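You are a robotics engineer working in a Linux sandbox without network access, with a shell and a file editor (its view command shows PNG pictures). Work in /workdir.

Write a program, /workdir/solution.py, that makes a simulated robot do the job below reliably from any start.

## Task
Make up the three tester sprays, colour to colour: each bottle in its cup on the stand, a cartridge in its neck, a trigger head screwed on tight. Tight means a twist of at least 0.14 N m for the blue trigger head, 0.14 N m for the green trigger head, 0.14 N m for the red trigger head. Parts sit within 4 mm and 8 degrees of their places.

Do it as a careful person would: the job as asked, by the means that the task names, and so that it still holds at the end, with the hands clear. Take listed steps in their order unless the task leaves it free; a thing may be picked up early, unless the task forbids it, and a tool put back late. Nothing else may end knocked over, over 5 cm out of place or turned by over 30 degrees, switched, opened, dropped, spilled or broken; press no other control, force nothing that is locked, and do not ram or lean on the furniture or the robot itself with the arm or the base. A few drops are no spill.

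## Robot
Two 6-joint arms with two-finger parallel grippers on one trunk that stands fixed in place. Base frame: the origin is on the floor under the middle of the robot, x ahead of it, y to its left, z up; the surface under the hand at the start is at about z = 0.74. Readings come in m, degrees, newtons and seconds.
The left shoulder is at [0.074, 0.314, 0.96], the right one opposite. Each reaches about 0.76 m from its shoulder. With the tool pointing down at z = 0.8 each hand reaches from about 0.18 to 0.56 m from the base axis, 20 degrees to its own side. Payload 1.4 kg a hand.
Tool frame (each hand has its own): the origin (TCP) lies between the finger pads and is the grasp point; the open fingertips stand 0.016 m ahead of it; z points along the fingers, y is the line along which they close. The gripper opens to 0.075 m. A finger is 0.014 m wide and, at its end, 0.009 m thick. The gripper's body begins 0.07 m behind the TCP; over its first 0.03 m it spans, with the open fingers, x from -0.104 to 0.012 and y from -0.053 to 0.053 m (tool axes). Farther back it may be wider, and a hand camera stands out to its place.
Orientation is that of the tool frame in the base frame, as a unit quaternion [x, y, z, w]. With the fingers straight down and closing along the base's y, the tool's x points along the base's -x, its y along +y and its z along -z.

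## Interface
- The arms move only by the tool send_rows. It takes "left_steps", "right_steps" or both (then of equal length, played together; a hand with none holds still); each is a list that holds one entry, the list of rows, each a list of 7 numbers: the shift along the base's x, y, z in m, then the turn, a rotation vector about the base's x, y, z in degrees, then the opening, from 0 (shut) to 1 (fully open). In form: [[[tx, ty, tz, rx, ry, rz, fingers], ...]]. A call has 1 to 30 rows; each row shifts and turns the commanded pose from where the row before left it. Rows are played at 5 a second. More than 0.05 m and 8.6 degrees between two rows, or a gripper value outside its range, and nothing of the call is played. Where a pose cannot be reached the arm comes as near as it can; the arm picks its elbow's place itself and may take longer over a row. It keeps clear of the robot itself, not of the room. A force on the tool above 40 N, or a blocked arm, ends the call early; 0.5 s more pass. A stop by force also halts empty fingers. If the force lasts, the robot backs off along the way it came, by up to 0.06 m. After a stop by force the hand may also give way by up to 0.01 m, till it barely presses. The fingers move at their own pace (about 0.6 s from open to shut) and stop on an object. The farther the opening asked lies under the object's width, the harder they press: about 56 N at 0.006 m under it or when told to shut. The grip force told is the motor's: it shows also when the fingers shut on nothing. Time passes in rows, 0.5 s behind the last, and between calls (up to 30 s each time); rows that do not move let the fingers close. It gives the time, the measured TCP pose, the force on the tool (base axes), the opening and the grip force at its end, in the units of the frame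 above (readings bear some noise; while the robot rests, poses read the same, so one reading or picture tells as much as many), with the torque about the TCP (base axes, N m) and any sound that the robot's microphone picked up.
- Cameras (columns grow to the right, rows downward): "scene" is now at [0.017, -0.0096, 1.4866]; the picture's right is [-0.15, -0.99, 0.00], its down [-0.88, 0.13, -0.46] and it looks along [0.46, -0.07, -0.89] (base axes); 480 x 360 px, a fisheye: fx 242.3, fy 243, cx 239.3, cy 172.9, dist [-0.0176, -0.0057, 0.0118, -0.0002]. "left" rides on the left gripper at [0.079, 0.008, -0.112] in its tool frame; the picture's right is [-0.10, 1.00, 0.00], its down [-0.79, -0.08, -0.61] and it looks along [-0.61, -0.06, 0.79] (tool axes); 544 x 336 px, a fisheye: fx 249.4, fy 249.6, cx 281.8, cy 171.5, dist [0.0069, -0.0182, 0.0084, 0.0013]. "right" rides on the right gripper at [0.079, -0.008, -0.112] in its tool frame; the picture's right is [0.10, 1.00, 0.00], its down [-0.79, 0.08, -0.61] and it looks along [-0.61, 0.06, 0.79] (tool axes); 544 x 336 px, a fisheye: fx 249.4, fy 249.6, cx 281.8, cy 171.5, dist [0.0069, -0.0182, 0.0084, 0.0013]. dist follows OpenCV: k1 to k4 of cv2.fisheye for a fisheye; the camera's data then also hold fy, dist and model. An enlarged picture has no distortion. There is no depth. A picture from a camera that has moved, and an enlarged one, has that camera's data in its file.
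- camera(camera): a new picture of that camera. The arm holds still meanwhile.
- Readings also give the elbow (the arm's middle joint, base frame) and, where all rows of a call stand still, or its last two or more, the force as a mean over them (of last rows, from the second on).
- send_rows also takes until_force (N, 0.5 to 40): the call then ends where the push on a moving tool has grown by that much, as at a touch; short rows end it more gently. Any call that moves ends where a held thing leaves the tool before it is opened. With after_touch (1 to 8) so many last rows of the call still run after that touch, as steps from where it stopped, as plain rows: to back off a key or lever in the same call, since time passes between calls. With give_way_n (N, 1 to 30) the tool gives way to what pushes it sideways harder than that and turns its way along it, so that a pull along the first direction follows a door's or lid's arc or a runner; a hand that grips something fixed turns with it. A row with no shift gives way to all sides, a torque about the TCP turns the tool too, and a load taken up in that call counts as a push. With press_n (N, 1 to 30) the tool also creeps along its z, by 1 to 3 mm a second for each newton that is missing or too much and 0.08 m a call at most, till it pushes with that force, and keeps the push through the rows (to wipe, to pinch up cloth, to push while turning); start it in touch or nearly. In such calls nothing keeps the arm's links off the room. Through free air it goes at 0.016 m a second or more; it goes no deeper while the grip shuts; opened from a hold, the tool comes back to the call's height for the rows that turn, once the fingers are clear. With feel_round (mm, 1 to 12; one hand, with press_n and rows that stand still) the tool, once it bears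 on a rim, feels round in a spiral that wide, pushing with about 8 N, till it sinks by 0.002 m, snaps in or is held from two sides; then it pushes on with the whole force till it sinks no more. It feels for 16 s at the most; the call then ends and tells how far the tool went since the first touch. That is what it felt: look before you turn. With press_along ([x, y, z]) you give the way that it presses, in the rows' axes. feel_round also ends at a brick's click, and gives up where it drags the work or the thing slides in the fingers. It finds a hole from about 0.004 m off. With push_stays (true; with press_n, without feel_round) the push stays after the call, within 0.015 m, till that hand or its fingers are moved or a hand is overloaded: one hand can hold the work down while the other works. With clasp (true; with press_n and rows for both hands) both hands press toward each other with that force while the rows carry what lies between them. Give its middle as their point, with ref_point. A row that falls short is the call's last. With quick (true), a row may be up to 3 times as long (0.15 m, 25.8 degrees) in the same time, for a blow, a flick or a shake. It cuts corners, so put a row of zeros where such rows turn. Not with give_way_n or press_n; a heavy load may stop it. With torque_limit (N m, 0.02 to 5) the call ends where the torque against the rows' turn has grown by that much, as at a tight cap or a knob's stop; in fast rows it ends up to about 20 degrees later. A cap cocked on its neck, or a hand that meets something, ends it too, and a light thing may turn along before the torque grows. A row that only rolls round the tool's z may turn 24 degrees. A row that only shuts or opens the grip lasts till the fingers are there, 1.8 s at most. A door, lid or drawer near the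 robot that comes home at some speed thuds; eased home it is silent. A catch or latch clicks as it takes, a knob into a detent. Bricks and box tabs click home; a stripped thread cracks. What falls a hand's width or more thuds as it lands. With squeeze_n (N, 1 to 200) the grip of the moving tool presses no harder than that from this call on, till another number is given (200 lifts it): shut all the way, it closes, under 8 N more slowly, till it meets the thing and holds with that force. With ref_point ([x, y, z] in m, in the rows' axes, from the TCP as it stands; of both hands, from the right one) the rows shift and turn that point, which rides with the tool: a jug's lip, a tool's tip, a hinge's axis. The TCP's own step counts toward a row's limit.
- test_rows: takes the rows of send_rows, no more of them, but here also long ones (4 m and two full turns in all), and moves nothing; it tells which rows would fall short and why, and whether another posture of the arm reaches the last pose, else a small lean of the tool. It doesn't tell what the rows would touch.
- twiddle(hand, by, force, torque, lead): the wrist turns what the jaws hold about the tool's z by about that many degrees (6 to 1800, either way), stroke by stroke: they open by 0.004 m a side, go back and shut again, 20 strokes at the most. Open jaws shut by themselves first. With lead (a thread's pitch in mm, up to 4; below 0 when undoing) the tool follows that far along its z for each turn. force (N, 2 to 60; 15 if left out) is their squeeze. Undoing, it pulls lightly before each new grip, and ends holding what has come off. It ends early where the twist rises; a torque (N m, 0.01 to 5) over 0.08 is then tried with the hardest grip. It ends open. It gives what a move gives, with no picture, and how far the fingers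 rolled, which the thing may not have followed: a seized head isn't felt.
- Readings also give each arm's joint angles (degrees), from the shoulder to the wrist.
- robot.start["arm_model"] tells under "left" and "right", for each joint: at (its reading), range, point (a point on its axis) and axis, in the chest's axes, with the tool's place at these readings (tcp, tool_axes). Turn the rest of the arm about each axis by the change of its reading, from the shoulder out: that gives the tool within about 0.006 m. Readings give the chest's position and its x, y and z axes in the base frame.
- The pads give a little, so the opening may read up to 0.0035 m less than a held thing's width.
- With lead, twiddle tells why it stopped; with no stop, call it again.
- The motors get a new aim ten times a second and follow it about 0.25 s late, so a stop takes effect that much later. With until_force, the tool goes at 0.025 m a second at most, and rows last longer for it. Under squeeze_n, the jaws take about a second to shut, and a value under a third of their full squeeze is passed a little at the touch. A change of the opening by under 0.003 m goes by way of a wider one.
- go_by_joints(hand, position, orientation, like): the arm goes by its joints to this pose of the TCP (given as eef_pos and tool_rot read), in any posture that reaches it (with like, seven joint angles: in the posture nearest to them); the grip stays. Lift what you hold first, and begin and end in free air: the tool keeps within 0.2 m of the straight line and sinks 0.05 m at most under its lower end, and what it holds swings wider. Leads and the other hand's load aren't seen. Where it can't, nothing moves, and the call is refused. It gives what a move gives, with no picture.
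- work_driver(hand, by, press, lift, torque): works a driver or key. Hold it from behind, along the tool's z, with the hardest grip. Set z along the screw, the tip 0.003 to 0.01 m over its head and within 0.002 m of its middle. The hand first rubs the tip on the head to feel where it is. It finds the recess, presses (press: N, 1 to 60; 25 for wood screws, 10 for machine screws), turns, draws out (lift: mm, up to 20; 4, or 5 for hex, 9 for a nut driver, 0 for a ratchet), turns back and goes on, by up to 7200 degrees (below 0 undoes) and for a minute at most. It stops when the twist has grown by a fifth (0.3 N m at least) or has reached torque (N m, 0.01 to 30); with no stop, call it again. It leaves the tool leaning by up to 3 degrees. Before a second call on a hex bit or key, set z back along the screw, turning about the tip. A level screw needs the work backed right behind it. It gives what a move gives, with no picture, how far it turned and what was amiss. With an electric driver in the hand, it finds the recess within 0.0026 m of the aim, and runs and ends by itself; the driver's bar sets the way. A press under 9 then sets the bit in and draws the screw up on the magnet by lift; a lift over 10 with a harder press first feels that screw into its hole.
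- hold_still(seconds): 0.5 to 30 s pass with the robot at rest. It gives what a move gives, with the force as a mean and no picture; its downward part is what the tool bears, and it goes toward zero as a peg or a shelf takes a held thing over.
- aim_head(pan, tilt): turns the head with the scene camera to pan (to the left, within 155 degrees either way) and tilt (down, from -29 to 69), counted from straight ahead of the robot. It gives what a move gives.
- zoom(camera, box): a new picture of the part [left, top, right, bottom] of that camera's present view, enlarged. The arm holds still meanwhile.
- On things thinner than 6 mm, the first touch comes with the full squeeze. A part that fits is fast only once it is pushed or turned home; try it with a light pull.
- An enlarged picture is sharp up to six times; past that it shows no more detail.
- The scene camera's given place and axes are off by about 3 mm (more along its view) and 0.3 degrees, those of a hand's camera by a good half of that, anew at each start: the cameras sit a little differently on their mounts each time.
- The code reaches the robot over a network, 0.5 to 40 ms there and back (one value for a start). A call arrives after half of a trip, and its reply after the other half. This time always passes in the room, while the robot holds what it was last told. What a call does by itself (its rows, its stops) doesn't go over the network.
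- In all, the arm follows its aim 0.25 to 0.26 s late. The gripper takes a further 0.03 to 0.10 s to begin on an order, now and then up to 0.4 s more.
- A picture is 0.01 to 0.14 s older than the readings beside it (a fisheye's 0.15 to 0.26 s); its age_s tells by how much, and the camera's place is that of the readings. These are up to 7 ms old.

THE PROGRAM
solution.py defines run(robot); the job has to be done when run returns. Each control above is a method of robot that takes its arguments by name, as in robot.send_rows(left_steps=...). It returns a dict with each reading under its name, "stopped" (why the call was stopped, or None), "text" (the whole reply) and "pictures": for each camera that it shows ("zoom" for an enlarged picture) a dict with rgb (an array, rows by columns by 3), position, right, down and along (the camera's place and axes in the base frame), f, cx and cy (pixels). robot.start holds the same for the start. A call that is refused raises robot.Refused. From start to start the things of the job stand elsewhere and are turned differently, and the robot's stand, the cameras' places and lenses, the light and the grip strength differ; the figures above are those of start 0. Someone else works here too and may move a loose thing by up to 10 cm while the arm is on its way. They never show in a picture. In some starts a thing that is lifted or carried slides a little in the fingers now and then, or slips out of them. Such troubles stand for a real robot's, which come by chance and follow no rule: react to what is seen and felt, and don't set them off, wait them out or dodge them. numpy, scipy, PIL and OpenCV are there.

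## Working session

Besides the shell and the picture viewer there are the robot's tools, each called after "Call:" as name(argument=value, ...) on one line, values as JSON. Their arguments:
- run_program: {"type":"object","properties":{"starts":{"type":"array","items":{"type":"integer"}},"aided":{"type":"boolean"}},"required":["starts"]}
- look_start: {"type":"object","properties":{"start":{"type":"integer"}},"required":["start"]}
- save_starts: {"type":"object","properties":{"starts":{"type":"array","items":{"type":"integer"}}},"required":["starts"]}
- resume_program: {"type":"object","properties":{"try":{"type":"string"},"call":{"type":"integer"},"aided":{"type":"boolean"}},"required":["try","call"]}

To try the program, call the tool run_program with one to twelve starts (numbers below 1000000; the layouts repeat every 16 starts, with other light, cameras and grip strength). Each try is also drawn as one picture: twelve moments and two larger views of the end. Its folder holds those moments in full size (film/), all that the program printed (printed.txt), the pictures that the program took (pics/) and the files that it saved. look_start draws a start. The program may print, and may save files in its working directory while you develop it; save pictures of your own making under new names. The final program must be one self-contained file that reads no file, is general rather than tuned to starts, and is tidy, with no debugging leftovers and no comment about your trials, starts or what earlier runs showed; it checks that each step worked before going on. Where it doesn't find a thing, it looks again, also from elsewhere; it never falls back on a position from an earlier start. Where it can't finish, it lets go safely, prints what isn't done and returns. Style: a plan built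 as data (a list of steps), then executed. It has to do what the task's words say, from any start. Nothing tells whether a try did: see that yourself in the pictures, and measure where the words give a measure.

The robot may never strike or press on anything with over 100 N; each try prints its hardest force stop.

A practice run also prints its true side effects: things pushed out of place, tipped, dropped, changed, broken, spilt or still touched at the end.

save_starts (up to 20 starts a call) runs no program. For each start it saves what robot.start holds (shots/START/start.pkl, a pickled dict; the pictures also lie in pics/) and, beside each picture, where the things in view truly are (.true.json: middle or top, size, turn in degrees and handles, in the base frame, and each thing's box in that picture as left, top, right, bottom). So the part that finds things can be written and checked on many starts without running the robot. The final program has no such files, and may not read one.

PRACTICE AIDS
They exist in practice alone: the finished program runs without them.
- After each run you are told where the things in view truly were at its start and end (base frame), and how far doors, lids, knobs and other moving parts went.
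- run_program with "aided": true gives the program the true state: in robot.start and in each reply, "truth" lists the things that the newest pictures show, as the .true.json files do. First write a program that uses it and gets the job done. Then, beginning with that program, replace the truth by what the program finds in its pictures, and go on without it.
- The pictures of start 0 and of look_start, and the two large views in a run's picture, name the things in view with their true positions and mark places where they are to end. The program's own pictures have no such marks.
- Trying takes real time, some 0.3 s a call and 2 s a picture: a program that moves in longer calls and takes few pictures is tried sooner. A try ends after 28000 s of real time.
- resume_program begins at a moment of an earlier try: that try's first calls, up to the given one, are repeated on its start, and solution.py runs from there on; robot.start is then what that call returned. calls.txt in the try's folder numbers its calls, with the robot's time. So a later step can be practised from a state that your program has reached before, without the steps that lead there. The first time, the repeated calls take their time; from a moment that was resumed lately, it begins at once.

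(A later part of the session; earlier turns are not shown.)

```bash
cd /workdir/src; ls -la; wc -l *.py; cat e_arm.py
```

```text
total 284
drwxr-xr-x 3 agent agent  4096 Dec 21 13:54 .
drwxr-xr-x 9 agent agent  4096 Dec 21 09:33 ..
-rw-r--r-- 1 agent agent  4030 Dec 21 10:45 a_geom.py
-rw-r--r-- 1 agent agent  7433 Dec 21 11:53 b_shapes.py
-rwxr-xr-x 1 agent agent   224 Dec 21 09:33 build.sh
-rw-r--r-- 1 agent agent  3555 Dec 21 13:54 c_belief.py
-rw-r--r-- 1 agent agent 16523 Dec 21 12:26 d_vision.py
-rw-r--r-- 1 agent agent  6422 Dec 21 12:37 devkit.py
-rw-r--r-- 1 agent agent 15087 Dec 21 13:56 e_arm.py
-rw-r--r-- 1 agent agent   262 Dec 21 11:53 ed.py
-rw-r--r-- 1 agent agent  8322 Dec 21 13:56 f_cell.py
-rw-r--r-- 1 agent agent 20737 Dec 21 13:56 g_job.py
-rw-r--r-- 1 agent agent  6026 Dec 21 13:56 h_plan.py
-rw-r--r-- 1 agent agent   236 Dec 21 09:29 lib.py
-rw-r--r-- 1 agent agent 12379 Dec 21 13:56 mock.py
drwxr-xr-x 2 agent agent  4096 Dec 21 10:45 old
-rwxr-xr-x 1 agent agent   356 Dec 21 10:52 runmock.sh
-rw-r--r-- 1 agent agent  1707 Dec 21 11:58 t_dbg1.py
-rw-r--r-- 1 agent agent  1201 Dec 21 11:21 t_dead.py
-rw-r--r-- 1 agent agent   786 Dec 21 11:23 t_dead2.py
-rw-r--r-- 1 agent agent  1706 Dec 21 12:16 t_find.py
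-rw-r--r-- 1 agent agent   985 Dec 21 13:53 t_grips.py
-rw-r--r-- 1 agent agent  1098 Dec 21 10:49 t_head.py
-rw-r--r-- 1 agent agent  1324 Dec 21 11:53 t_label.py
-rw-r--r-- 1 agent agent   889 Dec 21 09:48 t_lag.py
-rw-r--r-- 1 agent agent  1092 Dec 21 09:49 t_lag2.py
-rw-r--r-- 1 agent agent  1306 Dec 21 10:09 t_lag3.py
-rw-r--r-- 1 agent agent  1406 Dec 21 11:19 t_lag4.py
-rw-r--r-- 1 agent agent   858 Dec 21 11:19 t_lag5.py
-rw-r--r-- 1 agent agent  1139 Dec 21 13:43 t_log.py
-rw-r--r-- 1 agent agent   281 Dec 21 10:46 t_mock.py
-rw-r--r-- 1 agent agent   325 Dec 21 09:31 t_park.py
-rw-r--r-- 1 agent agent  2189 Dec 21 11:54 t_play.py
-rw-r--r-- 1 agent agent   553 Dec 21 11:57 t_play2.py
-rw-r--r-- 1 agent agent   340 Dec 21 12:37 t_real.py
-rw-r--r-- 1 agent agent   825 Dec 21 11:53 t_replay.py
-rw-r--r-- 1 agent agent   960 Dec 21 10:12 t_roll.py
-rw-r--r-- 1 agent agent   639 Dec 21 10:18 t_roll2.py
-rw-r--r-- 1 agent agent   733 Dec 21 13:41 t_short.py
-rw-r--r-- 1 agent agent  1136 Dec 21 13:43 t_short2.py
-rw-r--r-- 1 agent agent   733 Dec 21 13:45 t_x.py
-rw-r--r-- 1 agent agent  2342 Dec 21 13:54 t_yaw.py
-rw-r--r-- 1 agent agent   538 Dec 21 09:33 x_1.py
-rw-r--r-- 1 agent agent  1537 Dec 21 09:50 x_2.py
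-rw-r--r-- 1 agent agent  1391 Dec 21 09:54 x_3.py
-rw-r--r-- 1 agent agent  4981 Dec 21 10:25 x_4.py
-rw-r--r-- 1 agent agent  1220 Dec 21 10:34 x_5.py
-rw-r--r-- 1 agent agent  1138 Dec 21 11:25 x_6.py
-rw-r--r-- 1 agent agent   112 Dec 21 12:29 x_7.py
-rw-r--r-- 1 agent agent  1687 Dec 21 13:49 x_8.py
   131 a_geom.py
   142 b_shapes.py
    95 c_belief.py
   302 d_vision.py
   108 devkit.py
   293 e_arm.py
     4 ed.py
   157 f_cell.py
   425 g_job.py
   142 h_plan.py
     4 lib.py
   154 mock.py
    27 t_dbg1.py
    19 t_dead.py
    14 t_dead2.py
    27 t_find.py
    15 t_grips.py
    17 t_head.py
    19 t_label.py
    17 t_lag.py
    18 t_lag2.py
    19 t_lag3.py
    24 t_lag4.py
    10 t_lag5.py
    17 t_log.py
     6 t_mock.py
     6 t_park.py
    32 t_play.py
    11 t_play2.py
     5 t_real.py
    12 t_replay.py
    21 t_roll.py
    14 t_roll2.py
    13 t_short.py
    22 t_short2.py
    11 t_x.py
    31 t_yaw.py
    16 x_1.py
    27 x_2.py
    26 x_3.py
    76 x_4.py
    25 x_5.py
    22 x_6.py
     5 x_7.py
    33 x_8.py
  2614 total
# ---------------------------------------------------------------- the arms

BACKLASH = np.array([0.15, 0.07, 0.0, 0.18, 0.17, 0.24])
JOINT_LAG = np.array([[-0.55, -1.87, -1.45, -1.53, -1.22, -1.14], [0.58, 1.52, 0.85, 1.48, 1.37, 1.24]])
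LAG_PER_LOAD = np.array([0, 0.07, 0, 0, 0, 0])
JOINT_PLAY = np.array([0.3, 0.15, 0.15, 0.25, 0.3, 0.3])
RUN_UP = np.array([0.6, 1, 1, 1, 1, 1])
JOINTS = np.arange(6)
FULL_GAP = 75.0


class Chain:
    """One arm's six joints on the chest, from the robot's own description. Angles are rows of six, in degrees."""

    def __init__(self, model):
        self.moving = [k for k, (low, high) in enumerate(model['range']) if high > low]
        self.at, self.limits = np.array(model['at'])[self.moving], np.array(model['range'])[self.moving].T
        self.points, self.axes = np.array(model['point'])[self.moving], unit(np.array(model['axis'])[self.moving])
        self.tool = Pose(Rotation.from_matrix(np.array(model['tool_axes']).T).as_matrix(), model['tcp'])

    def forward(self, angles):
        """For each row of angles: the tool's axes and position, and a point and the axis of each joint."""
        turns = rot((self.axes * ((angles - self.at) * DEG)[..., None]).reshape(-1, 3)).reshape(-1, 6, 3, 3)
        R, p = np.tile(np.eye(3), (len(turns), 1, 1)), np.zeros((len(turns), 3))
        points, axes = np.zeros((2, len(turns), 6, 3))
        for k in JOINTS:
            points[:, k], axes[:, k] = R @ self.points[k] + p, R @ self.axes[k]
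            R = R @ turns[:, k]
            p = points[:, k] - R @ self.points[k]
        return R @ self.tool.R, R @ self.tool.p + p, points, axes

    def pose(self, angles):
        R, p, _, _ = self.forward(angles)
        return Pose(R[0], p[0])

    def jacobian(self, angles):
        R, p, points, axes = self.forward(angles)
        return R, p, np.concatenate([np.cross(axes, p[:, None] - points), axes], 2).transpose(0, 2, 1) * DEG

    def sag(self, angles):
        """The torque of the arm's own weight at each joint, in N m."""
        R, p, points, axes = self.forward(angles)
        centres = [points[:, 1:3].mean(1), points[:, 2:4].mean(1), points[:, 4], p + R @ mm(-40, 0, -100)]
        torque = np.zeros((len(p), 6))
        for centre, mass, last in zip(centres, (1.4, 1.0, 0.8, 0.7), (2, 3, 4, 6)):
            torque[:, :last] += np.sum(np.cross(centre[:, None] - points, -9.81 * mass * UP) * axes, 2)[:, :last]
        return torque.reshape(np.shape(angles))

    def inverse(self, goals, seed=None):
        """Joint angles for each tool pose, and whether they reach it."""
        goal_R, goal_p = np.array([goal.R for goal in goals]), np.array([goal.p for goal in goals])
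        angles = np.tile([0.0, 15, 95, 35, 90, 0] if seed is None else seed, (len(goals), 1))
        weight = np.array([1, 1, 1, 0.15, 0.15, 0.15])
        for _ in range(40):
            R, p, jacobian = self.jacobian(angles)
            miss = np.c_[goal_p - p, rotvec(goal_R @ R.transpose(0, 2, 1))] * weight
            if np.abs(miss).max() < 1e-6:
                break
            jacobian = jacobian * weight[:, None]
            across = jacobian.transpose(0, 2, 1)
            step = np.linalg.solve(across @ jacobian + 1e-9 * np.eye(6), across @ miss[..., None])[..., 0]
            angles = angles + step / np.maximum(1, np.abs(step).max(1, keepdims=True) / 15)
            angles = np.clip(angles, self.limits[0] - [0, 0, 0, 30, 0, 30], self.limits[1] + [0, 0, 0, 30, 0, 30])
        return angles, np.abs(miss).max(1) < 1e-4

    def room(self, angles):
        """How many degrees the joints are from their limits and the elbow from being straight or folded."""
        low, high = self.limits.copy()
        low[1], low[2], high[2], low[4], high[4] = -42, 32, 165, 12, 168
        return np.minimum(angles - low, high - angles).min(-1)


class Arm(Body):
    """An arm as a Body: its pose is where the tool truly is.

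    `angles` are the read ones less the gears' backlash. They trail the commanded ones by the lag of
    friction, and differ from the true ones by an offset, by sagging and by passing play.
    """

    def __init__(self, robot, side, belief):
        self.robot, self.side, self.belief = robot, side, belief
        self.chain = Chain(robot.start['arm_model'][side])
        self.chest = Pose(p=np.round(robot.start['chest position'], 3))
        foot = belief.add(Body(side + ' foot', local=self.chest), spread(12, 0.3))
        super().__init__(side, anchor=foot)
        belief.add(self, np.r_[np.full(6, 2.5), [0.01, 0.15, 0.15, 0.6, 0.6, 0.6], JOINT_PLAY])
        self.errors, self.way, self.lag = np.zeros((3, 6)), np.ones(6), JOINT_LAG.copy()
        self.start_from(robot.start)
        self.opening = self.gap
        picture = robot.start['pictures'][side]
        self.mount = (self.chest @ self.chain.tool).inv() @ camera_pose(picture)
        self.eye = belief.add(Body(side, local=self.mount, anchor=self), spread(1.5, 0.2))
        self.shoulder, self.other = self.chest.apply(self.chain.points[0]), None

    @property
    def held(self):
        return next((body for body in self.belief.bodies if body.anchor is self and body is not self.eye), None)

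    def twist(self):
        _, p, jacobian = self.chain.jacobian(self.true_angles(self.angles))
        foot = self.anchor.pose
        twist = lever(-foot.apply(p[0])) @ block_diag(foot.R, foot.R) @ jacobian[0]
        return np.c_[twist, twist * self.chain.sag(self.angles), twist]

    @property
    def state(self):
        return self.errors

    @state.setter
    def state(self, errors):
        self.errors = errors
        self.local = self.chain.pose(self.true_angles(self.angles))

    def nudge(self, step):
        self.state = self.errors + step.reshape(3, 6)

    def loosen(self, degrees):
        """The joints may have shifted in their play by so much."""
        self.belief.cov[self.slots[12:], self.slots[12:]] += degrees ** 2

    def true_angles(self, angles):
        return angles + self.errors[0] + self.errors[1] * self.chain.sag(angles) + self.errors[2]

    def read_angles(self, poses):
        """The angles to be read when the tool is truly at each pose, and the room that they leave."""
        to_foot = self.anchor.pose.inv()
        true, reached = self.chain.inverse([to_foot @ pose for pose in poses])
        angles = 2 * true - self.true_angles(true)
        angles += true - self.true_angles(angles)
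        return angles, np.where(reached, self.chain.room(angles), -90.0)

    @property
    def aimed(self):
        """Where the tool was last sent."""
        return self.anchor.pose @ self.chain.pose(self.true_angles(self.aim))

    @property
    def ways(self):
        """Picks, from a table with a row for each way, what belongs to each joint's present way."""
        return (self.way > 0) * 1, JOINTS

    @property
    def lead(self):
        """How far each joint has to be commanded ahead to go on in its present way."""
        return self.lag[self.ways] * (1 + LAG_PER_LOAD * (self.chain.sag(self.aim) - 8))

    def take_reading(self, reply):
        self.reply = reply  # DEV
        self.twist_felt = reply[self.side + '_ft_torque'][2]  # DEV
        angles = np.array(reply[self.side + '_joint angles'])[self.chain.moving]
        _, p, jacobian = self.chain.jacobian(angles)
        miss = reply[self.side + '_eef_pos'] - self.chest.p - p[0]
        self.angles = angles + np.linalg.lstsq(jacobian[0, :3], miss, rcond=None)[0] - BACKLASH * self.way
        self.gap = reply[self.side + '_finger_gap'] / MM
        self.solids, self.state = hand_shape(self.gap), self.errors

    def start_from(self, reply):
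        """At the start and after a stop of either arm, the commanded pose is the measured one."""
        self.take_reading(reply)
        self.aim = self.turning = self.angles
        self.sent = self.angles + BACKLASH * self.way
        self.trim, self.run = np.zeros((2, 6)), np.zeros(6)

    def rebase(self):
        """Commands the arm to just where it is read to be, so that later rows count from a known pose."""
        pose = self.chest @ self.chain.pose(self.angles + BACKLASH * self.way)
        self.start_from(self.robot.go_by_joints(
            hand=self.side, position=pose.p.tolist(), orientation=Rotation.from_matrix(pose.R).as_quat().tolist()))
        self.sent = self.chain.inverse([self.chest.inv() @ pose], self.sent)[0][0]

    def take_picture_reading(self, picture):
        tool = self.chest.inv() @ camera_pose(picture) @ self.mount.inv()
        self.angles = self.chain.inverse([tool], self.angles)[0][0] - BACKLASH * self.way
        self.state = self.errors

    def rows_for(self, path):
        """Rows that lead the joints through these angles, each commanded ahead by its lag.

        Joints that turn back at the outset get a row to take up their lag before any joint moves.
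        """
        commands = []
        for angles in path:
            onward = (angles - self.turning) * self.way > -0.12
            self.way = np.where(onward, self.way, -self.way)
            if not commands and not onward.all():
                commands.append(self.aim + self.lead + self.trim[self.ways])
            self.turning = self.way * np.maximum(self.turning * self.way, angles * self.way)
            self.run = onward * self.run + np.abs(angles - self.aim)
            self.trim *= np.exp(-np.abs(angles - self.aim) / 15)
            self.aim = angles
            commands.append(angles + self.lead + self.trim[self.ways])
        poses = [self.chain.pose(self.sent)]
        for self.sent in np.clip(commands, *(self.chain.limits + [[0.3], [-0.3]])):
            poses += poses[-1].line_to(self.chain.pose(self.sent), 48, 8.2)
        return [b.minus(a) / np.repeat([1, DEG], 3) for a, b in zip(poses, poses[1:])]

    def send(self, rows, **limits):
        """Plays the rows and a rest. Tells whether one of the `limits` ended them; any other stop is Trouble."""
        rows = [[*map(float, row), float(np.clip(self.opening / FULL_GAP, 0, 1))] for row in [*rows, np.zeros(6)]]
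        for first in range(0, len(rows), 30):
            reply = self.robot.send_rows(**{self.side + '_steps': [rows[first:first + 30]]}, **limits)
            self.take_reading(reply)
            if reply['stopped']:
                self.start_from(reply)
                self.other.start_from(reply)
                if limits and 'torque' in reply['stopped']:
                    return True
                raise Trouble(f"the {self.side} arm {reply['stopped']}")
            if any('out of reach' in name for name in reply):
                self.rebase()
                if len(rows) > 1:
                    raise Trouble(f'the {self.side} arm falls short of its way')
        return False

    def plan(self, poses):
        keep = np.exp(-np.abs(self.read_angles(poses[-1:])[0][0] - self.aim) / 25)
        self.belief.fade(self.slots[12:], keep, JOINT_PLAY)
        self.state = self.errors * [np.ones(6), np.ones(6), keep]
        path, room = self.read_angles(poses)
        if room.min() < min(0, self.chain.room(self.aim) - 1):
            raise Trouble(f'the {self.side} arm cannot reach {poses[room.argmin()].p.round(3)}')
        return path

    def follow(self, poses, free=True, **limits):
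        """Goes through these poses. A `free` move meets nothing, and so tells the lags of the joints."""
        before = self.angles
        ended = self.send(self.rows_for(self.plan(poses)), **limits)
        miss = self.pose.minus(poses[-1]) / spread(1, 1)  # DEV
        note('far', miss) if free and np.abs(miss / np.repeat([10, 2], 3)).max() > 1 else 0  # DEV
        if free and np.abs(self.pose.minus(poses[-1]) / spread(25, 4.5)).max() > 1:
            self.rebase()
            raise Trouble(f'the {self.side} arm is held back')
        sliding = free & (self.run > 1.5) & ((self.angles - before) * self.way > 0.5)
        self.lag[self.ways] += 0.15 * sliding * np.clip(self.sent - self.angles - self.lead, -0.5, 0.5)
        self.lag = np.clip(self.lag, JOINT_LAG - 0.8, JOINT_LAG + 0.8)
        return ended

    def line(self, *goals, stride=30, free=True):
        """Goes straight through these poses."""
        starts = (self.aimed,) + goals
        self.follow([pose for a, b in zip(starts, goals) for pose in a.line_to(b, stride)], free)

    def home_in(self, goal, point, within):
        """Comes down to rest at `goal`, exact to `within` mm at a point that rides with the tool.

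        A run-up takes up each joint's friction and play; from then on the joints only creep onward.
        """
        *path, angles = self.plan(self.aimed.line_to(goal, 20))
        change = self.read_angles([goal.raised(-10)])[0][0] - angles
        way = np.where(np.abs(change) > 0.3, np.sign(change), self.way)
        if path or np.any(way != self.way) or ((self.angles - angles) * way / RUN_UP).max() > 0.5:
            run_up = change + way * np.maximum(RUN_UP - np.abs(change), 0)
            self.send(self.rows_for(path + [angles - run_up * share for share in (1, 1, 0.6, 0.3, 0.1)]))
        self.creep(goal, goal.inv().apply(point), within)

    def creep(self, goal, point, within):
        """Nears `goal` by small steps in which no joint turns back; `point` is in the tool's frame."""
        scale = spread((0.25, 0.25, 0.8), 0.5)
        for _ in range(4):
            miss = lever(self.pose.R @ point) @ goal.minus(self.pose)
            note('     creep', miss / spread(1, 1))  # DEV
            effect = lever(self.pose.apply(point)) @ self.twist()[:, :6] * self.way
            step = nnls(np.r_[effect / scale[:, None], np.eye(6)], np.r_[miss / scale, np.zeros(6)])[0]
            size, gain = np.linalg.norm(np.array([miss, effect @ step]) * [1, 1, 0.3, 0.015, 0.015, 0.015], axis=1) / MM
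            if size < within or gain < within / 3:
                break
            self.accept()
            self.send(self.rows_for([self.angles + 0.9 * step * self.way]))
        self.accept()

    def accept(self):
        """Takes the present rest as the aim, so that the next step starts from it."""
        self.trim[self.ways] = np.clip(self.sent - self.angles - self.lead, -1.5, 1.5)
        self.aim = self.turning = self.angles

    def grip(self, opening):
        """Moves the fingers to this gap in mm and tells the gap that they reach."""
        self.opening = opening
        self.send([])
        return self.gap

    def clearance(self, poses, obstacles, opening=None, balls=None):
        """For each tool pose, how far the hand (or these balls in its frame) keeps from the obstacles, in mm."""
        balls = hand_balls(self.opening if opening is None else opening) if balls is None else balls
        centres = np.array([pose.apply(balls[:, :3]) for pose in poses])
        distance = centres[..., 2] - COUNTER
        for body in obstacles:
            local = body.pose.inv().apply(centres)
            for solid in body.solids:
                distance = np.minimum(distance, solid.distance(local))
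        return (distance - balls[:, 3]).min(1) / MM
```

```bash
cd /workdir/src; cat g_job.py
```

```text
# ---------------------------------------------------------------- moving about

def station(arm, x, y, heading, tilt):
    """A pose in free air, given for the left arm and mirrored for the right."""
    side = 1 if arm.side == 'left' else -1
    return Pose(tool_axes(side * heading, tilt), [x, side * y, COUNTER + 0.29])


def aside(arm):
    return station(arm, 0.25, 0.46, 15, 25)


def watch_post(arm, thing):
    """Where an idle hand looks at a thing through its open fingers."""
    post = station(arm, 0.30, 0.29, 0, 0)
    return Pose(tool_axes(bearing(thing.pose.p - post.p), 40), post.p)


def grasp(part_pose, low, heading, tilt):
    """The tool pose with the fingertips on an upright part's axis and their lowest corner `low` mm up."""
    axes = tool_axes(heading, tilt)
    return Pose(axes, part_pose.apply(mm(z=low - (axes @ [7, 0, 5])[2])) - axes @ mm(z=11))


def tipped(arm, pose, degrees):
    """The fingers lean this much more away from the shoulder, which lets the arm reach farther."""
    return pose.moved(np.r_[0, 0, 0, unit(np.cross(pose.p - arm.shoulder, UP)) * degrees * DEG])


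def risen(arm, pose, rise):
    return tipped(arm, pose.raised(rise), 6)


def top_of(bodies):
    return corners_of(bodies)[:, 2].max()


def ease(arm, options, obstacles, opening):
    """For each list of poses, how freely the arm takes them: its least room in degrees or clearance in mm."""
    poses = [pose for option in options for pose in option]
    room = np.minimum(arm.read_angles(poses)[1], arm.clearance(poses, obstacles, opening))
    return room.reshape(len(options), -1).min(1)


def detours(arm, start, goal):
    """Ways from one pose to another, as lists of the poses between: straight, over the top, then ever wider ones."""
    yield []
    top = max(start.p[2], goal.p[2])
    for height in (top, top + 0.03):
        yield [Pose(pose.R, [*pose.p[:2], height]) for pose in (start, goal)]
    random, way = np.random.default_rng(0), [start] + start.line_to(goal, 10, 3)
    for width in np.linspace(0.4, 1.3, 120):
        route = []
        for share in (random.uniform(0, 0.35), random.uniform(0.65, 1)):
            pose = way[round(share * (len(way) - 1))].moved(width * random.uniform(mm(-110, -50, 0), mm(20, 50, 110)))
            route.append(pose.turned(random.uniform(0, 0.6) * (bearing(pose.p - arm.shoulder) - pose.heading), pose.p))
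        yield route


def travel(cell, arm, goal):
    """Goes to `goal` by a short way that keeps the hand, and what it holds, clear of other things."""
    obstacles = [body for body in cell.things if not body.rides_on(arm)] + [arm.other]
    start, balls, best = arm.aimed, hand_balls(arm.opening), (-np.inf, None)
    if arm.held:
        corners = np.concatenate([solid.corners[::5] for solid in arm.held.solids])
        balls = np.r_[balls, np.c_[arm.held.local.apply(corners), np.zeros(len(corners))]]
    for tried, route in enumerate(detours(arm, start, goal)):
        poses = [start] + [pose for a, b in zip([start] + route, route + [goal]) for pose in a.line_to(b, 14)]
        room = arm.read_angles(poses)[1]
        margin = 5 * (room.min() - min(3, room[0], room[-1]))
        if margin > best[0]:
            clearance = arm.clearance(poses, obstacles, balls=balls)
            from_ends = [np.linalg.norm([pose.p - end.p for pose in poses], axis=1) / MM for end in (start, goal)]
            wanted = np.minimum(np.minimum(clearance[0] + from_ends[0] / 5, clearance[-1] + from_ends[1] / 5), 18)
            best = max(best, (min(margin, (clearance - wanted).min()), route), key=lambda option: option[0])
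        if best[0] > -1 - tried / 30:
            break
    note('route', tried, round(best[0])) if tried > 2 else 0  # DEV
    if best[0] < -10:
        raise Trouble(f'the {arm.side} arm finds no free way to {goal.p.round(3)}')
    arm.line(*best[1], goal)


def stand_by(cell, arm, thing):
    """Puts an idle hand where it watches a thing."""
    post, arm.opening = watch_post(arm, thing), FULL_GAP
    if np.abs(post.minus(arm.aimed) / spread(10, 6)).max() > 1:
        travel(cell, arm, post)


def close_up(cell, eye, *points):
    """An enlarged picture that takes in these points."""
    low, high = np.min(points, 0), np.max(points, 0)
    return cell.shoot(eye, (low + high) / 2, np.linalg.norm(high - low) / MM / 2 + 35)


def back_off(cell, arm):
    """Lifts a hand, and what it holds, straight up from among the things, as far as the arm reaches."""
    lowest = corners_of(cell.riders(arm) + [arm])[:, 2].min()
    way = [arm.aimed.raised(z) for z in np.arange(0, np.clip(COUNTER + 0.24 - lowest, MM, 0.14) / MM, 10)]
    way = way[1:np.r_[arm.read_angles(way)[1] > 1, False].argmin()]
    if way:
        arm.follow(way, free=False)


# ---------------------------------------------------------------- carrying parts

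# In mm. low, width, opening: where the fingertips hold the part, its width there and the gap to take it with.
# lift: the way out of its store. tip: its lower end. seat: its height on the holder. depth: how far it sinks
# there from the first touch. slack: how exactly it has to be lined up. drop: how much of the way it may be
# left to slide by itself. rise: the hand's way off it.
Kind = namedtuple('Kind', 'low width opening lift tip holder seat depth slack drop rise')
KINDS = {
    'bottle': Kind(118.5, 25.3, 52, 45, 0, 'cup', 0, CUP_RIM, 1.6, 9, 45),
    'cartridge': Kind(43.0, 23.2, 50, 40, 0, 'bottle', BOTTLE_TOP - FLANGE, FLANGE, 0.9, 13, 45),
    'head': Kind(5.0, 34.7, 52, 112, -TUBE, 'bottle', THREAD_TOP, 119, 1.5, 7, 78),
}
STRAIGHT_LIFT = 42.0
HOVER = 7.0


def holder_of(cell, part):
    return cell.parts[KINDS[part.kind].holder, part.colour]


def seat_of(cell, part):
    return holder_of(cell, part).pose @ Pose(p=mm(z=KINDS[part.kind].seat))


def sunk(part):
    """How high (mm) a part belongs on its holder, as far as it has been screwed on."""
    return KINDS[part.kind].seat - min(part.screwed, THREAD_TURN) * THREAD_PITCH / 360


def safe_height(cell, part):
    """How far (mm) over its seat a part clears everything on the stand."""
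    others = [body for body in cell.riders(cell.fixtures['stand']) if body is not part]
    return (top_of(others) - seat_of(cell, part).p[2]) / MM - KINDS[part.kind].tip + 16


def lifted(arm, part, heading, tilt, height):
    """The tool `height` mm over its hold on a part. High over a head it swings toward the arm, for more reach."""
    swing = np.clip(bearing(part.pose.p - arm.shoulder) - heading, -18, 18) * (part.kind == 'head')
    share = np.interp(height, [STRAIGHT_LIFT, KINDS['head'].lift], [0, 1])
    return grasp(part.pose, KINDS[part.kind].low, heading + swing * share, tilt).raised(height)


def merit(arm, options, obstacles, opening, heading):
    """For each list of poses: its ease, up to a point, less a little for facing away from `heading`."""
    facing = np.array([option[0].heading for option in options])
    return np.minimum(ease(arm, options, obstacles, opening), 18) - 0.03 * np.abs(facing - heading)


def placing_merit(cell, arm, part, holds):
    """How well a hand sets a part on its seat with each of these tool poses; a head is to be turned on from there."""
    others = [body for body in cell.things if body is not part and not body.rides_on(holder_of(cell, part))]
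    heading = bearing(seat_of(cell, part).p - arm.shoulder) + 50 * (part.kind == 'head')
    over = safe_height(cell, part)
    return merit(arm, [[hold, hold.raised(over)] for hold in holds], others, KINDS[part.kind].opening, heading)


def choose_grip(cell, part):
    """The arm, heading and tilt for taking a part that leave the most room, also for placing it."""
    kind, seat, best = KINDS[part.kind], seat_of(cell, part), (0.0,)
    others = [body for body in cell.things if body not in (part, part.anchor)]
    taking = placing = np.arange(-100.0, 101, 10)
    if part.kind == 'bottle':
        placing = taking + wrap(seat.yaw - part.pose.yaw, 180)
    if part.kind == 'head':
        taking = wrap(part.pose.yaw + np.array([-9, 0, 9, 171, 180, 189]))
    for arm, tilt in itertools.product(cell.arms.values(), range(25, 61, 5)):
        takes = [[lifted(arm, part, heading, tilt, kind.lift * share) for share in (0, 0.4, 1)] for heading in taking]
        take = merit(arm, takes, others, kind.opening, bearing(part.pose.p - arm.shoulder))
        place = placing_merit(cell, arm, part, [grasp(seat, kind.low, heading, tilt) for heading in placing])
        place = place if part.kind == 'bottle' else place.max()
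        worth = np.minimum(take, place) + 0.1 * (take + place) + 0.08 * (60 - tilt)
        if worth.max() > best[0]:
            best = worth.max(), arm, taking[worth.argmax()], tilt
    if len(best) == 1:
        raise Trouble(f'neither hand gets at the {part.name}')
    note('grip', part.name, best[1].side, np.array([best[0], *best[2:]]))  # DEV
    return best[1:]


def choose_yaw(cell, arm):
    """How the held part is best turned on its seat."""
    part, seat = arm.held, seat_of(cell, arm.held)
    yaws = seat.yaw + np.arange(0, 360, 180 if part.kind == 'bottle' else 10)
    return yaws[placing_merit(cell, arm, part, [upright(seat.p, yaw) @ part.local.inv() for yaw in yaws]).argmax()]


def close_on(arm, part, goal, width):
    """Shuts the fingers on a part, if they have come down around it."""
    note('at grip', arm.pose.minus(goal) / spread(1, 1))  # DEV
    if arm.pose.p[2] - goal.p[2] > 9 * MM:
        raise Trouble(f'the fingers do not get down around the {part.name}')
    gap = arm.grip(0)
    note('gap', round(gap, 1), arm.pose.minus(goal) / spread(1, 1), arm.reply[arm.side + '_grasp_force'], vs_truth(part))  # DEV
    if abs(gap - width) > 3.5:
        raise Trouble(f'the {part.name} is not in the fingers')


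def draw_out(arm, stages):
    """Lifts the held part through these poses, correcting its course at each; where it binds, it begins again."""
    bottom = arm.aimed
    for _ in range(3):
        behind = 0.0
        for pose in stages:
            arm.line(pose, stride=10, free=False)
            behind += (pose.p[2] - arm.pose.p[2]) / MM
            note('lift', round((pose.p[2] - bottom.p[2]) / MM / 10), arm.pose.minus(pose) / spread(1, 1), 'behind %.0f' % behind)  # DEV
            if behind > 20:
                break
            arm.accept()
        else:
            return
        arm.trim[:] = 0
        arm.line(bottom, stride=10, free=False)
    raise Trouble(f'the {arm.held.name} sticks fast')


def take(cell, arm, part, heading, tilt):
    kind, store = KINDS[part.kind], part.anchor
    above = (top_of([part]) - part.pose.p[2]) / MM + 18 - kind.low
    arm.opening = kind.opening
    for _ in range(3):
        over = lifted(arm, part, heading, tilt, above)
        if np.linalg.norm(over.p - arm.aimed.p) < 7 * MM:
            break
        travel(cell, arm, over)
        predicted = arm.pose.inv() @ part.pose  # DEV
        cell.confirm([cell.shoot(arm.eye)], [store, part])
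        note('part moved by', (arm.pose.inv() @ part.pose).minus(predicted) / spread(1, 1), vs_truth(part))  # DEV
    arm.line(*(lifted(arm, part, heading, tilt, height) for height in (above - 4, min(above - 6, STRAIGHT_LIFT), 10)), stride=12)
    predicted = arm.pose.inv() @ part.pose  # DEV
    cell.confirm([cell.shoot(arm.eye)], [part])
    note('part moved by', (arm.pose.inv() @ part.pose).minus(predicted) / spread(1, 1), vs_truth(part))  # DEV
    lift = kind.depth + HOVER if store is holder_of(cell, part) else kind.lift
    heights = [height for height in (0, 7, 22, STRAIGHT_LIFT) if height < lift - 12] + [lift]
    goal, *stages = (lifted(arm, part, heading, tilt, height) for height in heights)
    arm.accept()
    arm.line(goal.raised(1.5), stride=5)
    arm.creep(goal, np.zeros(3), 1.5)
    if np.linalg.norm(arm.pose.p - goal.p) > 2.5 * MM:
        arm.home_in(goal, goal.p, 1.5)
    close_on(arm, part, goal, kind.width)
    local = arm.pose.inv() @ part.pose
    local = Pose(rot([np.arcsin(local.R[1, 2]) * np.sign(local.R[2, 2]), 0, 0]) @ local.R, local.p * [1, 0, 1])
    cell.belief.put(part, arm, local, spread((1.5, 0.4, 1.5), (1, 2, 1)), np.zeros(3))
    cell.belief.spin(part, 5)
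    cell.loosen(store, 0.2)
    draw_out(arm, stages)


def watch_held(cell, arm):
    """Sees how the held part lies in the fingers and over its holder, with the cameras of both hands."""
    part, holder = arm.held, holder_of(cell, arm.held)
    predicted = part.local  # DEV
    cell.loosen(part, 0.07)
    views = [cell.shoot(arm.eye), close_up(cell, arm.other.eye, arm.pose.p, holder.pose.p + mm(z=KINDS[part.kind].seat / 2))]
    cell.confirm(views, [cell.fixtures['stand'], part], [part])
    note('slid', part.local.minus(predicted) / spread(1, 1), 'gap %.1f' % arm.gap, vs_truth(part))  # DEV


def line_up(cell, arm):
    """Brings the held part upright and exactly over its seat."""
    part, kind = arm.held, KINDS[arm.held.kind]
    yaw, tip = choose_yaw(cell, arm), mm(z=kind.tip)

    def over_seat(height):
        seat = seat_of(cell, part)
        return upright(seat.p, yaw + wrap(seat.yaw - yaw, 180) * (part.kind == 'bottle')).raised(height)

    stand_by(cell, arm.other, holder_of(cell, part))
    travel(cell, arm, over_seat(safe_height(cell, part)) @ part.local.inv())
    watch_held(cell, arm)
    for _ in range(4):
        goal = over_seat(kind.depth + HOVER)
        arm.home_in(goal @ part.local.inv(), goal.apply(tip), 0.7 * kind.slack)
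        watch_held(cell, arm)
        miss = part.pose.apply(tip) - over_seat(kind.depth + HOVER).apply(tip)
        doubt = cell.belief.doubt(part, holder_of(cell, part), part.pose.apply(tip))[1]  # DEV
        note('miss', miss / MM, 'lean %.1f' % part.pose.lean, 'sd', np.sqrt(np.diag(doubt))[:3] / MM)  # DEV
        askew = abs(wrap(part.pose.yaw - seat_of(cell, part).yaw, 180)) * (part.kind == 'bottle')
        if np.linalg.norm(miss[:2]) < kind.slack * MM and part.pose.lean < 1.5 and askew < 2.5:
            break


def over_holder(cell, arm, height):
    """The tool straight over or under its aim, with the held part `height` mm over its seat."""
    part = arm.held
    return arm.aimed.raised(height - ((arm.aimed @ part.local).p - seat_of(cell, part).p)[2] / MM)


def sink(cell, arm, height, short):
    """Lowers the held part to `height`, twisting it where it catches; tells whether it got within `short` mm."""
    goal = over_holder(cell, arm, height)
    for twist in (0, 7, -7, 0):
        arm.line(goal.turned(twist, arm.held.pose.p), stride=8, free=False)
        note('sink', height, arm.pose.minus(goal) / spread(1, 1), arm.reply[arm.side + '_force'], vs_truth(arm.held))  # DEV
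        if arm.pose.p[2] - goal.p[2] < short * MM:
            return True
    return False


def let_go(arm, opening, rise):
    arm.grip(opening)
    arm.line(risen(arm, arm.aimed, rise), stride=14)


def inspect(cell, arm, part):
    """Looks at a part on the stand with the cameras of both hands."""
    holder = holder_of(cell, part)
    top = [*part.pose.p[:2], top_of([part])]
    views = [cell.shoot(arm.eye), close_up(cell, arm.other.eye, top, holder.pose.p + mm(z=KINDS[part.kind].seat / 2))]
    cell.confirm(views, [part], [part])
    note('seen', part.local.p / MM, 'lean %.1f' % part.local.lean, 'yaw %.1f' % part.local.yaw, vs_truth(part))  # DEV


def is_seated(cell, part):
    off = part.local.p / MM - [0, 0, sunk(part)]
    return part.anchor is holder_of(cell, part) and np.abs(off).max() < 3 and part.local.lean < 4


def transfer(cell, part):
    """Takes a part from where it stands, unless it is in a hand already, and sets it into its holder."""
    kind, holder = KINDS[part.kind], holder_of(cell, part)
    if not isinstance(part.anchor, Arm):
        arm, *grip = choose_grip(cell, part)
        stand_by(cell, arm.other, holder)
        take(cell, arm, part, *grip)
    arm = part.anchor
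    for _ in range(3):
        line_up(cell, arm)
        if sink(cell, arm, kind.depth - 14, 7) and sink(cell, arm, -1.5, kind.drop):
            break
        arm.line(over_holder(cell, arm, kind.depth + 15), stride=8, free=False)
        cell.loosen(part, 0.5)
    else:
        raise Trouble(f'the {part.name} does not go into the {holder.name}')
    cell.belief.put(part, holder, upright(mm(z=kind.seat), part.pose.yaw - holder.pose.yaw), spread((0.7, 0.7, 3), (1, 1, 2)))
    if part.kind == 'head':
        stroke(cell, arm, part, stroke_length(cell, arm, part, arm.aimed, kind.rise))
    let_go(arm, kind.opening, kind.rise)
    inspect(cell, arm, part)


# ---------------------------------------------------------------- screwing

BODY_GRIP = 47.0
BODY_WIDTH = 23.0
BODY_OPENING = 50.0
BODY_RISE = 34.0
TIGHT_TWIST = 0.3  # beyond the joints' friction: the 0.14 N m that are asked for, and a margin


def stroke_length(cell, arm, head, start, rise):
    """How many degrees the hand can turn clockwise about a head from this pose, and still rise off it."""
    others = [body for body in cell.things if not body.rides_on(holder_of(cell, head))]
    turns = [start.turned(-angle, head.pose.p) for angle in range(0, 190, 5)]
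    free = ease(arm, [[pose, risen(arm, pose, rise)] for pose in turns], others, BODY_OPENING) > 2.5
    return 5.0 * max(np.r_[free, False].argmin() - 1, 0)


def stroke(cell, arm, head, length):
    """Turns the gripped head clockwise by that many degrees, or till it is tight; slowly where it may come tight."""
    start, first = arm.aimed, arm.pose.heading
    quick = np.clip(THREAD_TURN - 50 - head.screwed, 0, length)
    angles = np.r_[np.arange(7, quick, 7), np.arange(quick + 2.5, length, 2.5), length]
    poses = [start.turned(-angle, head.pose.p).raised(-1.5 - angle * THREAD_PITCH / 360) for angle in angles]
    head.stops = head.stops + 1 if arm.follow(poses, free=False, torque_limit=TIGHT_TWIST) else 0
    turned = first - arm.pose.heading
    head.screwed += turned
    head.local = head.local.turned(-turned, head.local.p).raised(-turned * THREAD_PITCH / 360)
    note('turned %.0f of %.0f, all %.0f' % (turned, length, head.screwed), head.stops, arm.pose.minus(arm.aimed)[:3] / MM, arm.reply[arm.side + '_force'], arm.twist_felt)  # DEV
    cell.belief.loosen(head, spread((0.2, 0.2, 0.8), (0.3, 0.3, 4)))
    cell.belief.loosen(head.anchor, spread((0.5, 0.5, 0.05), (0.4, 0.4, 3)))


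def body_grasp(arm, head, heading, tilt, lean):
    """The fingers on the flanks of a head, facing along it as near to `heading` as that allows."""
    flush = heading + wrap(head.pose.yaw - heading, 180)
    return tipped(arm, grasp(upright(head.pose.p), BODY_GRIP, flush, tilt), lean)


def choose_stroke(cell, head, last):
    """The arm, and the heading, tilt and lean of its grip, for the longest stroke."""
    best = (-np.inf,)
    for arm, tilt, lean in itertools.product(cell.arms.values(), range(8, 60, 10), (0, 4)):
        start = body_grasp(arm, head, bearing(head.pose.p - arm.shoulder) + 30, tilt, lean)
        length = stroke_length(cell, arm, head, start, BODY_RISE)
        worth = min(length, max(THREAD_TURN + 50 - head.screwed, 50)) * (1 - 0.15 * lean) * (1 + 0.15 * (arm is last))
        if length > 0 and worth - 0.05 * abs(tilt - 25) > best[0]:
            best = worth - 0.05 * abs(tilt - 25), arm, start.heading, tilt, lean
    if len(best) == 1:
        raise Trouble(f'neither hand can turn the {head.name}')
    return best[1:]


def is_tight(cell, head):
    """The twist was felt with the thread run out, or else felt again and again with the head seen low."""
    run_out = head.stops >= 1 and head.screwed > THREAD_TURN - 40
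    low = head.stops >= 3 and head.local.p[2] / MM < THREAD_TOP - 3.5
    return is_seated(cell, head) and (run_out or low)


def tighten(cell, head):
    """Screws a head down stroke by stroke, with whichever hand can turn it the farthest."""
    arm = cell.arms['right']
    for _ in range(14):
        arm, *grip = choose_stroke(cell, head, arm)
        note('stroke', arm.side, np.round(grip), 'done', round(head.screwed))  # DEV
        stand_by(cell, arm.other, head)
        arm.opening = BODY_OPENING
        travel(cell, arm, risen(arm, body_grasp(arm, head, *grip), BODY_RISE))
        cell.confirm([cell.shoot(arm.eye)], [cell.fixtures['stand'], head], [head])
        note('head', head.local.p / MM, 'yaw %.1f' % head.local.yaw, vs_truth(head))  # DEV
        goal = body_grasp(arm, head, *grip)
        arm.line(risen(arm, goal, BODY_RISE - 6), goal.raised(1), stride=12)
        close_on(arm, head, goal, BODY_WIDTH)
        stroke(cell, arm, head, stroke_length(cell, arm, head, arm.aimed, BODY_RISE))
        let_go(arm, BODY_OPENING, BODY_RISE)
        if is_tight(cell, head):
            break
    inspect(cell, arm, head)
```

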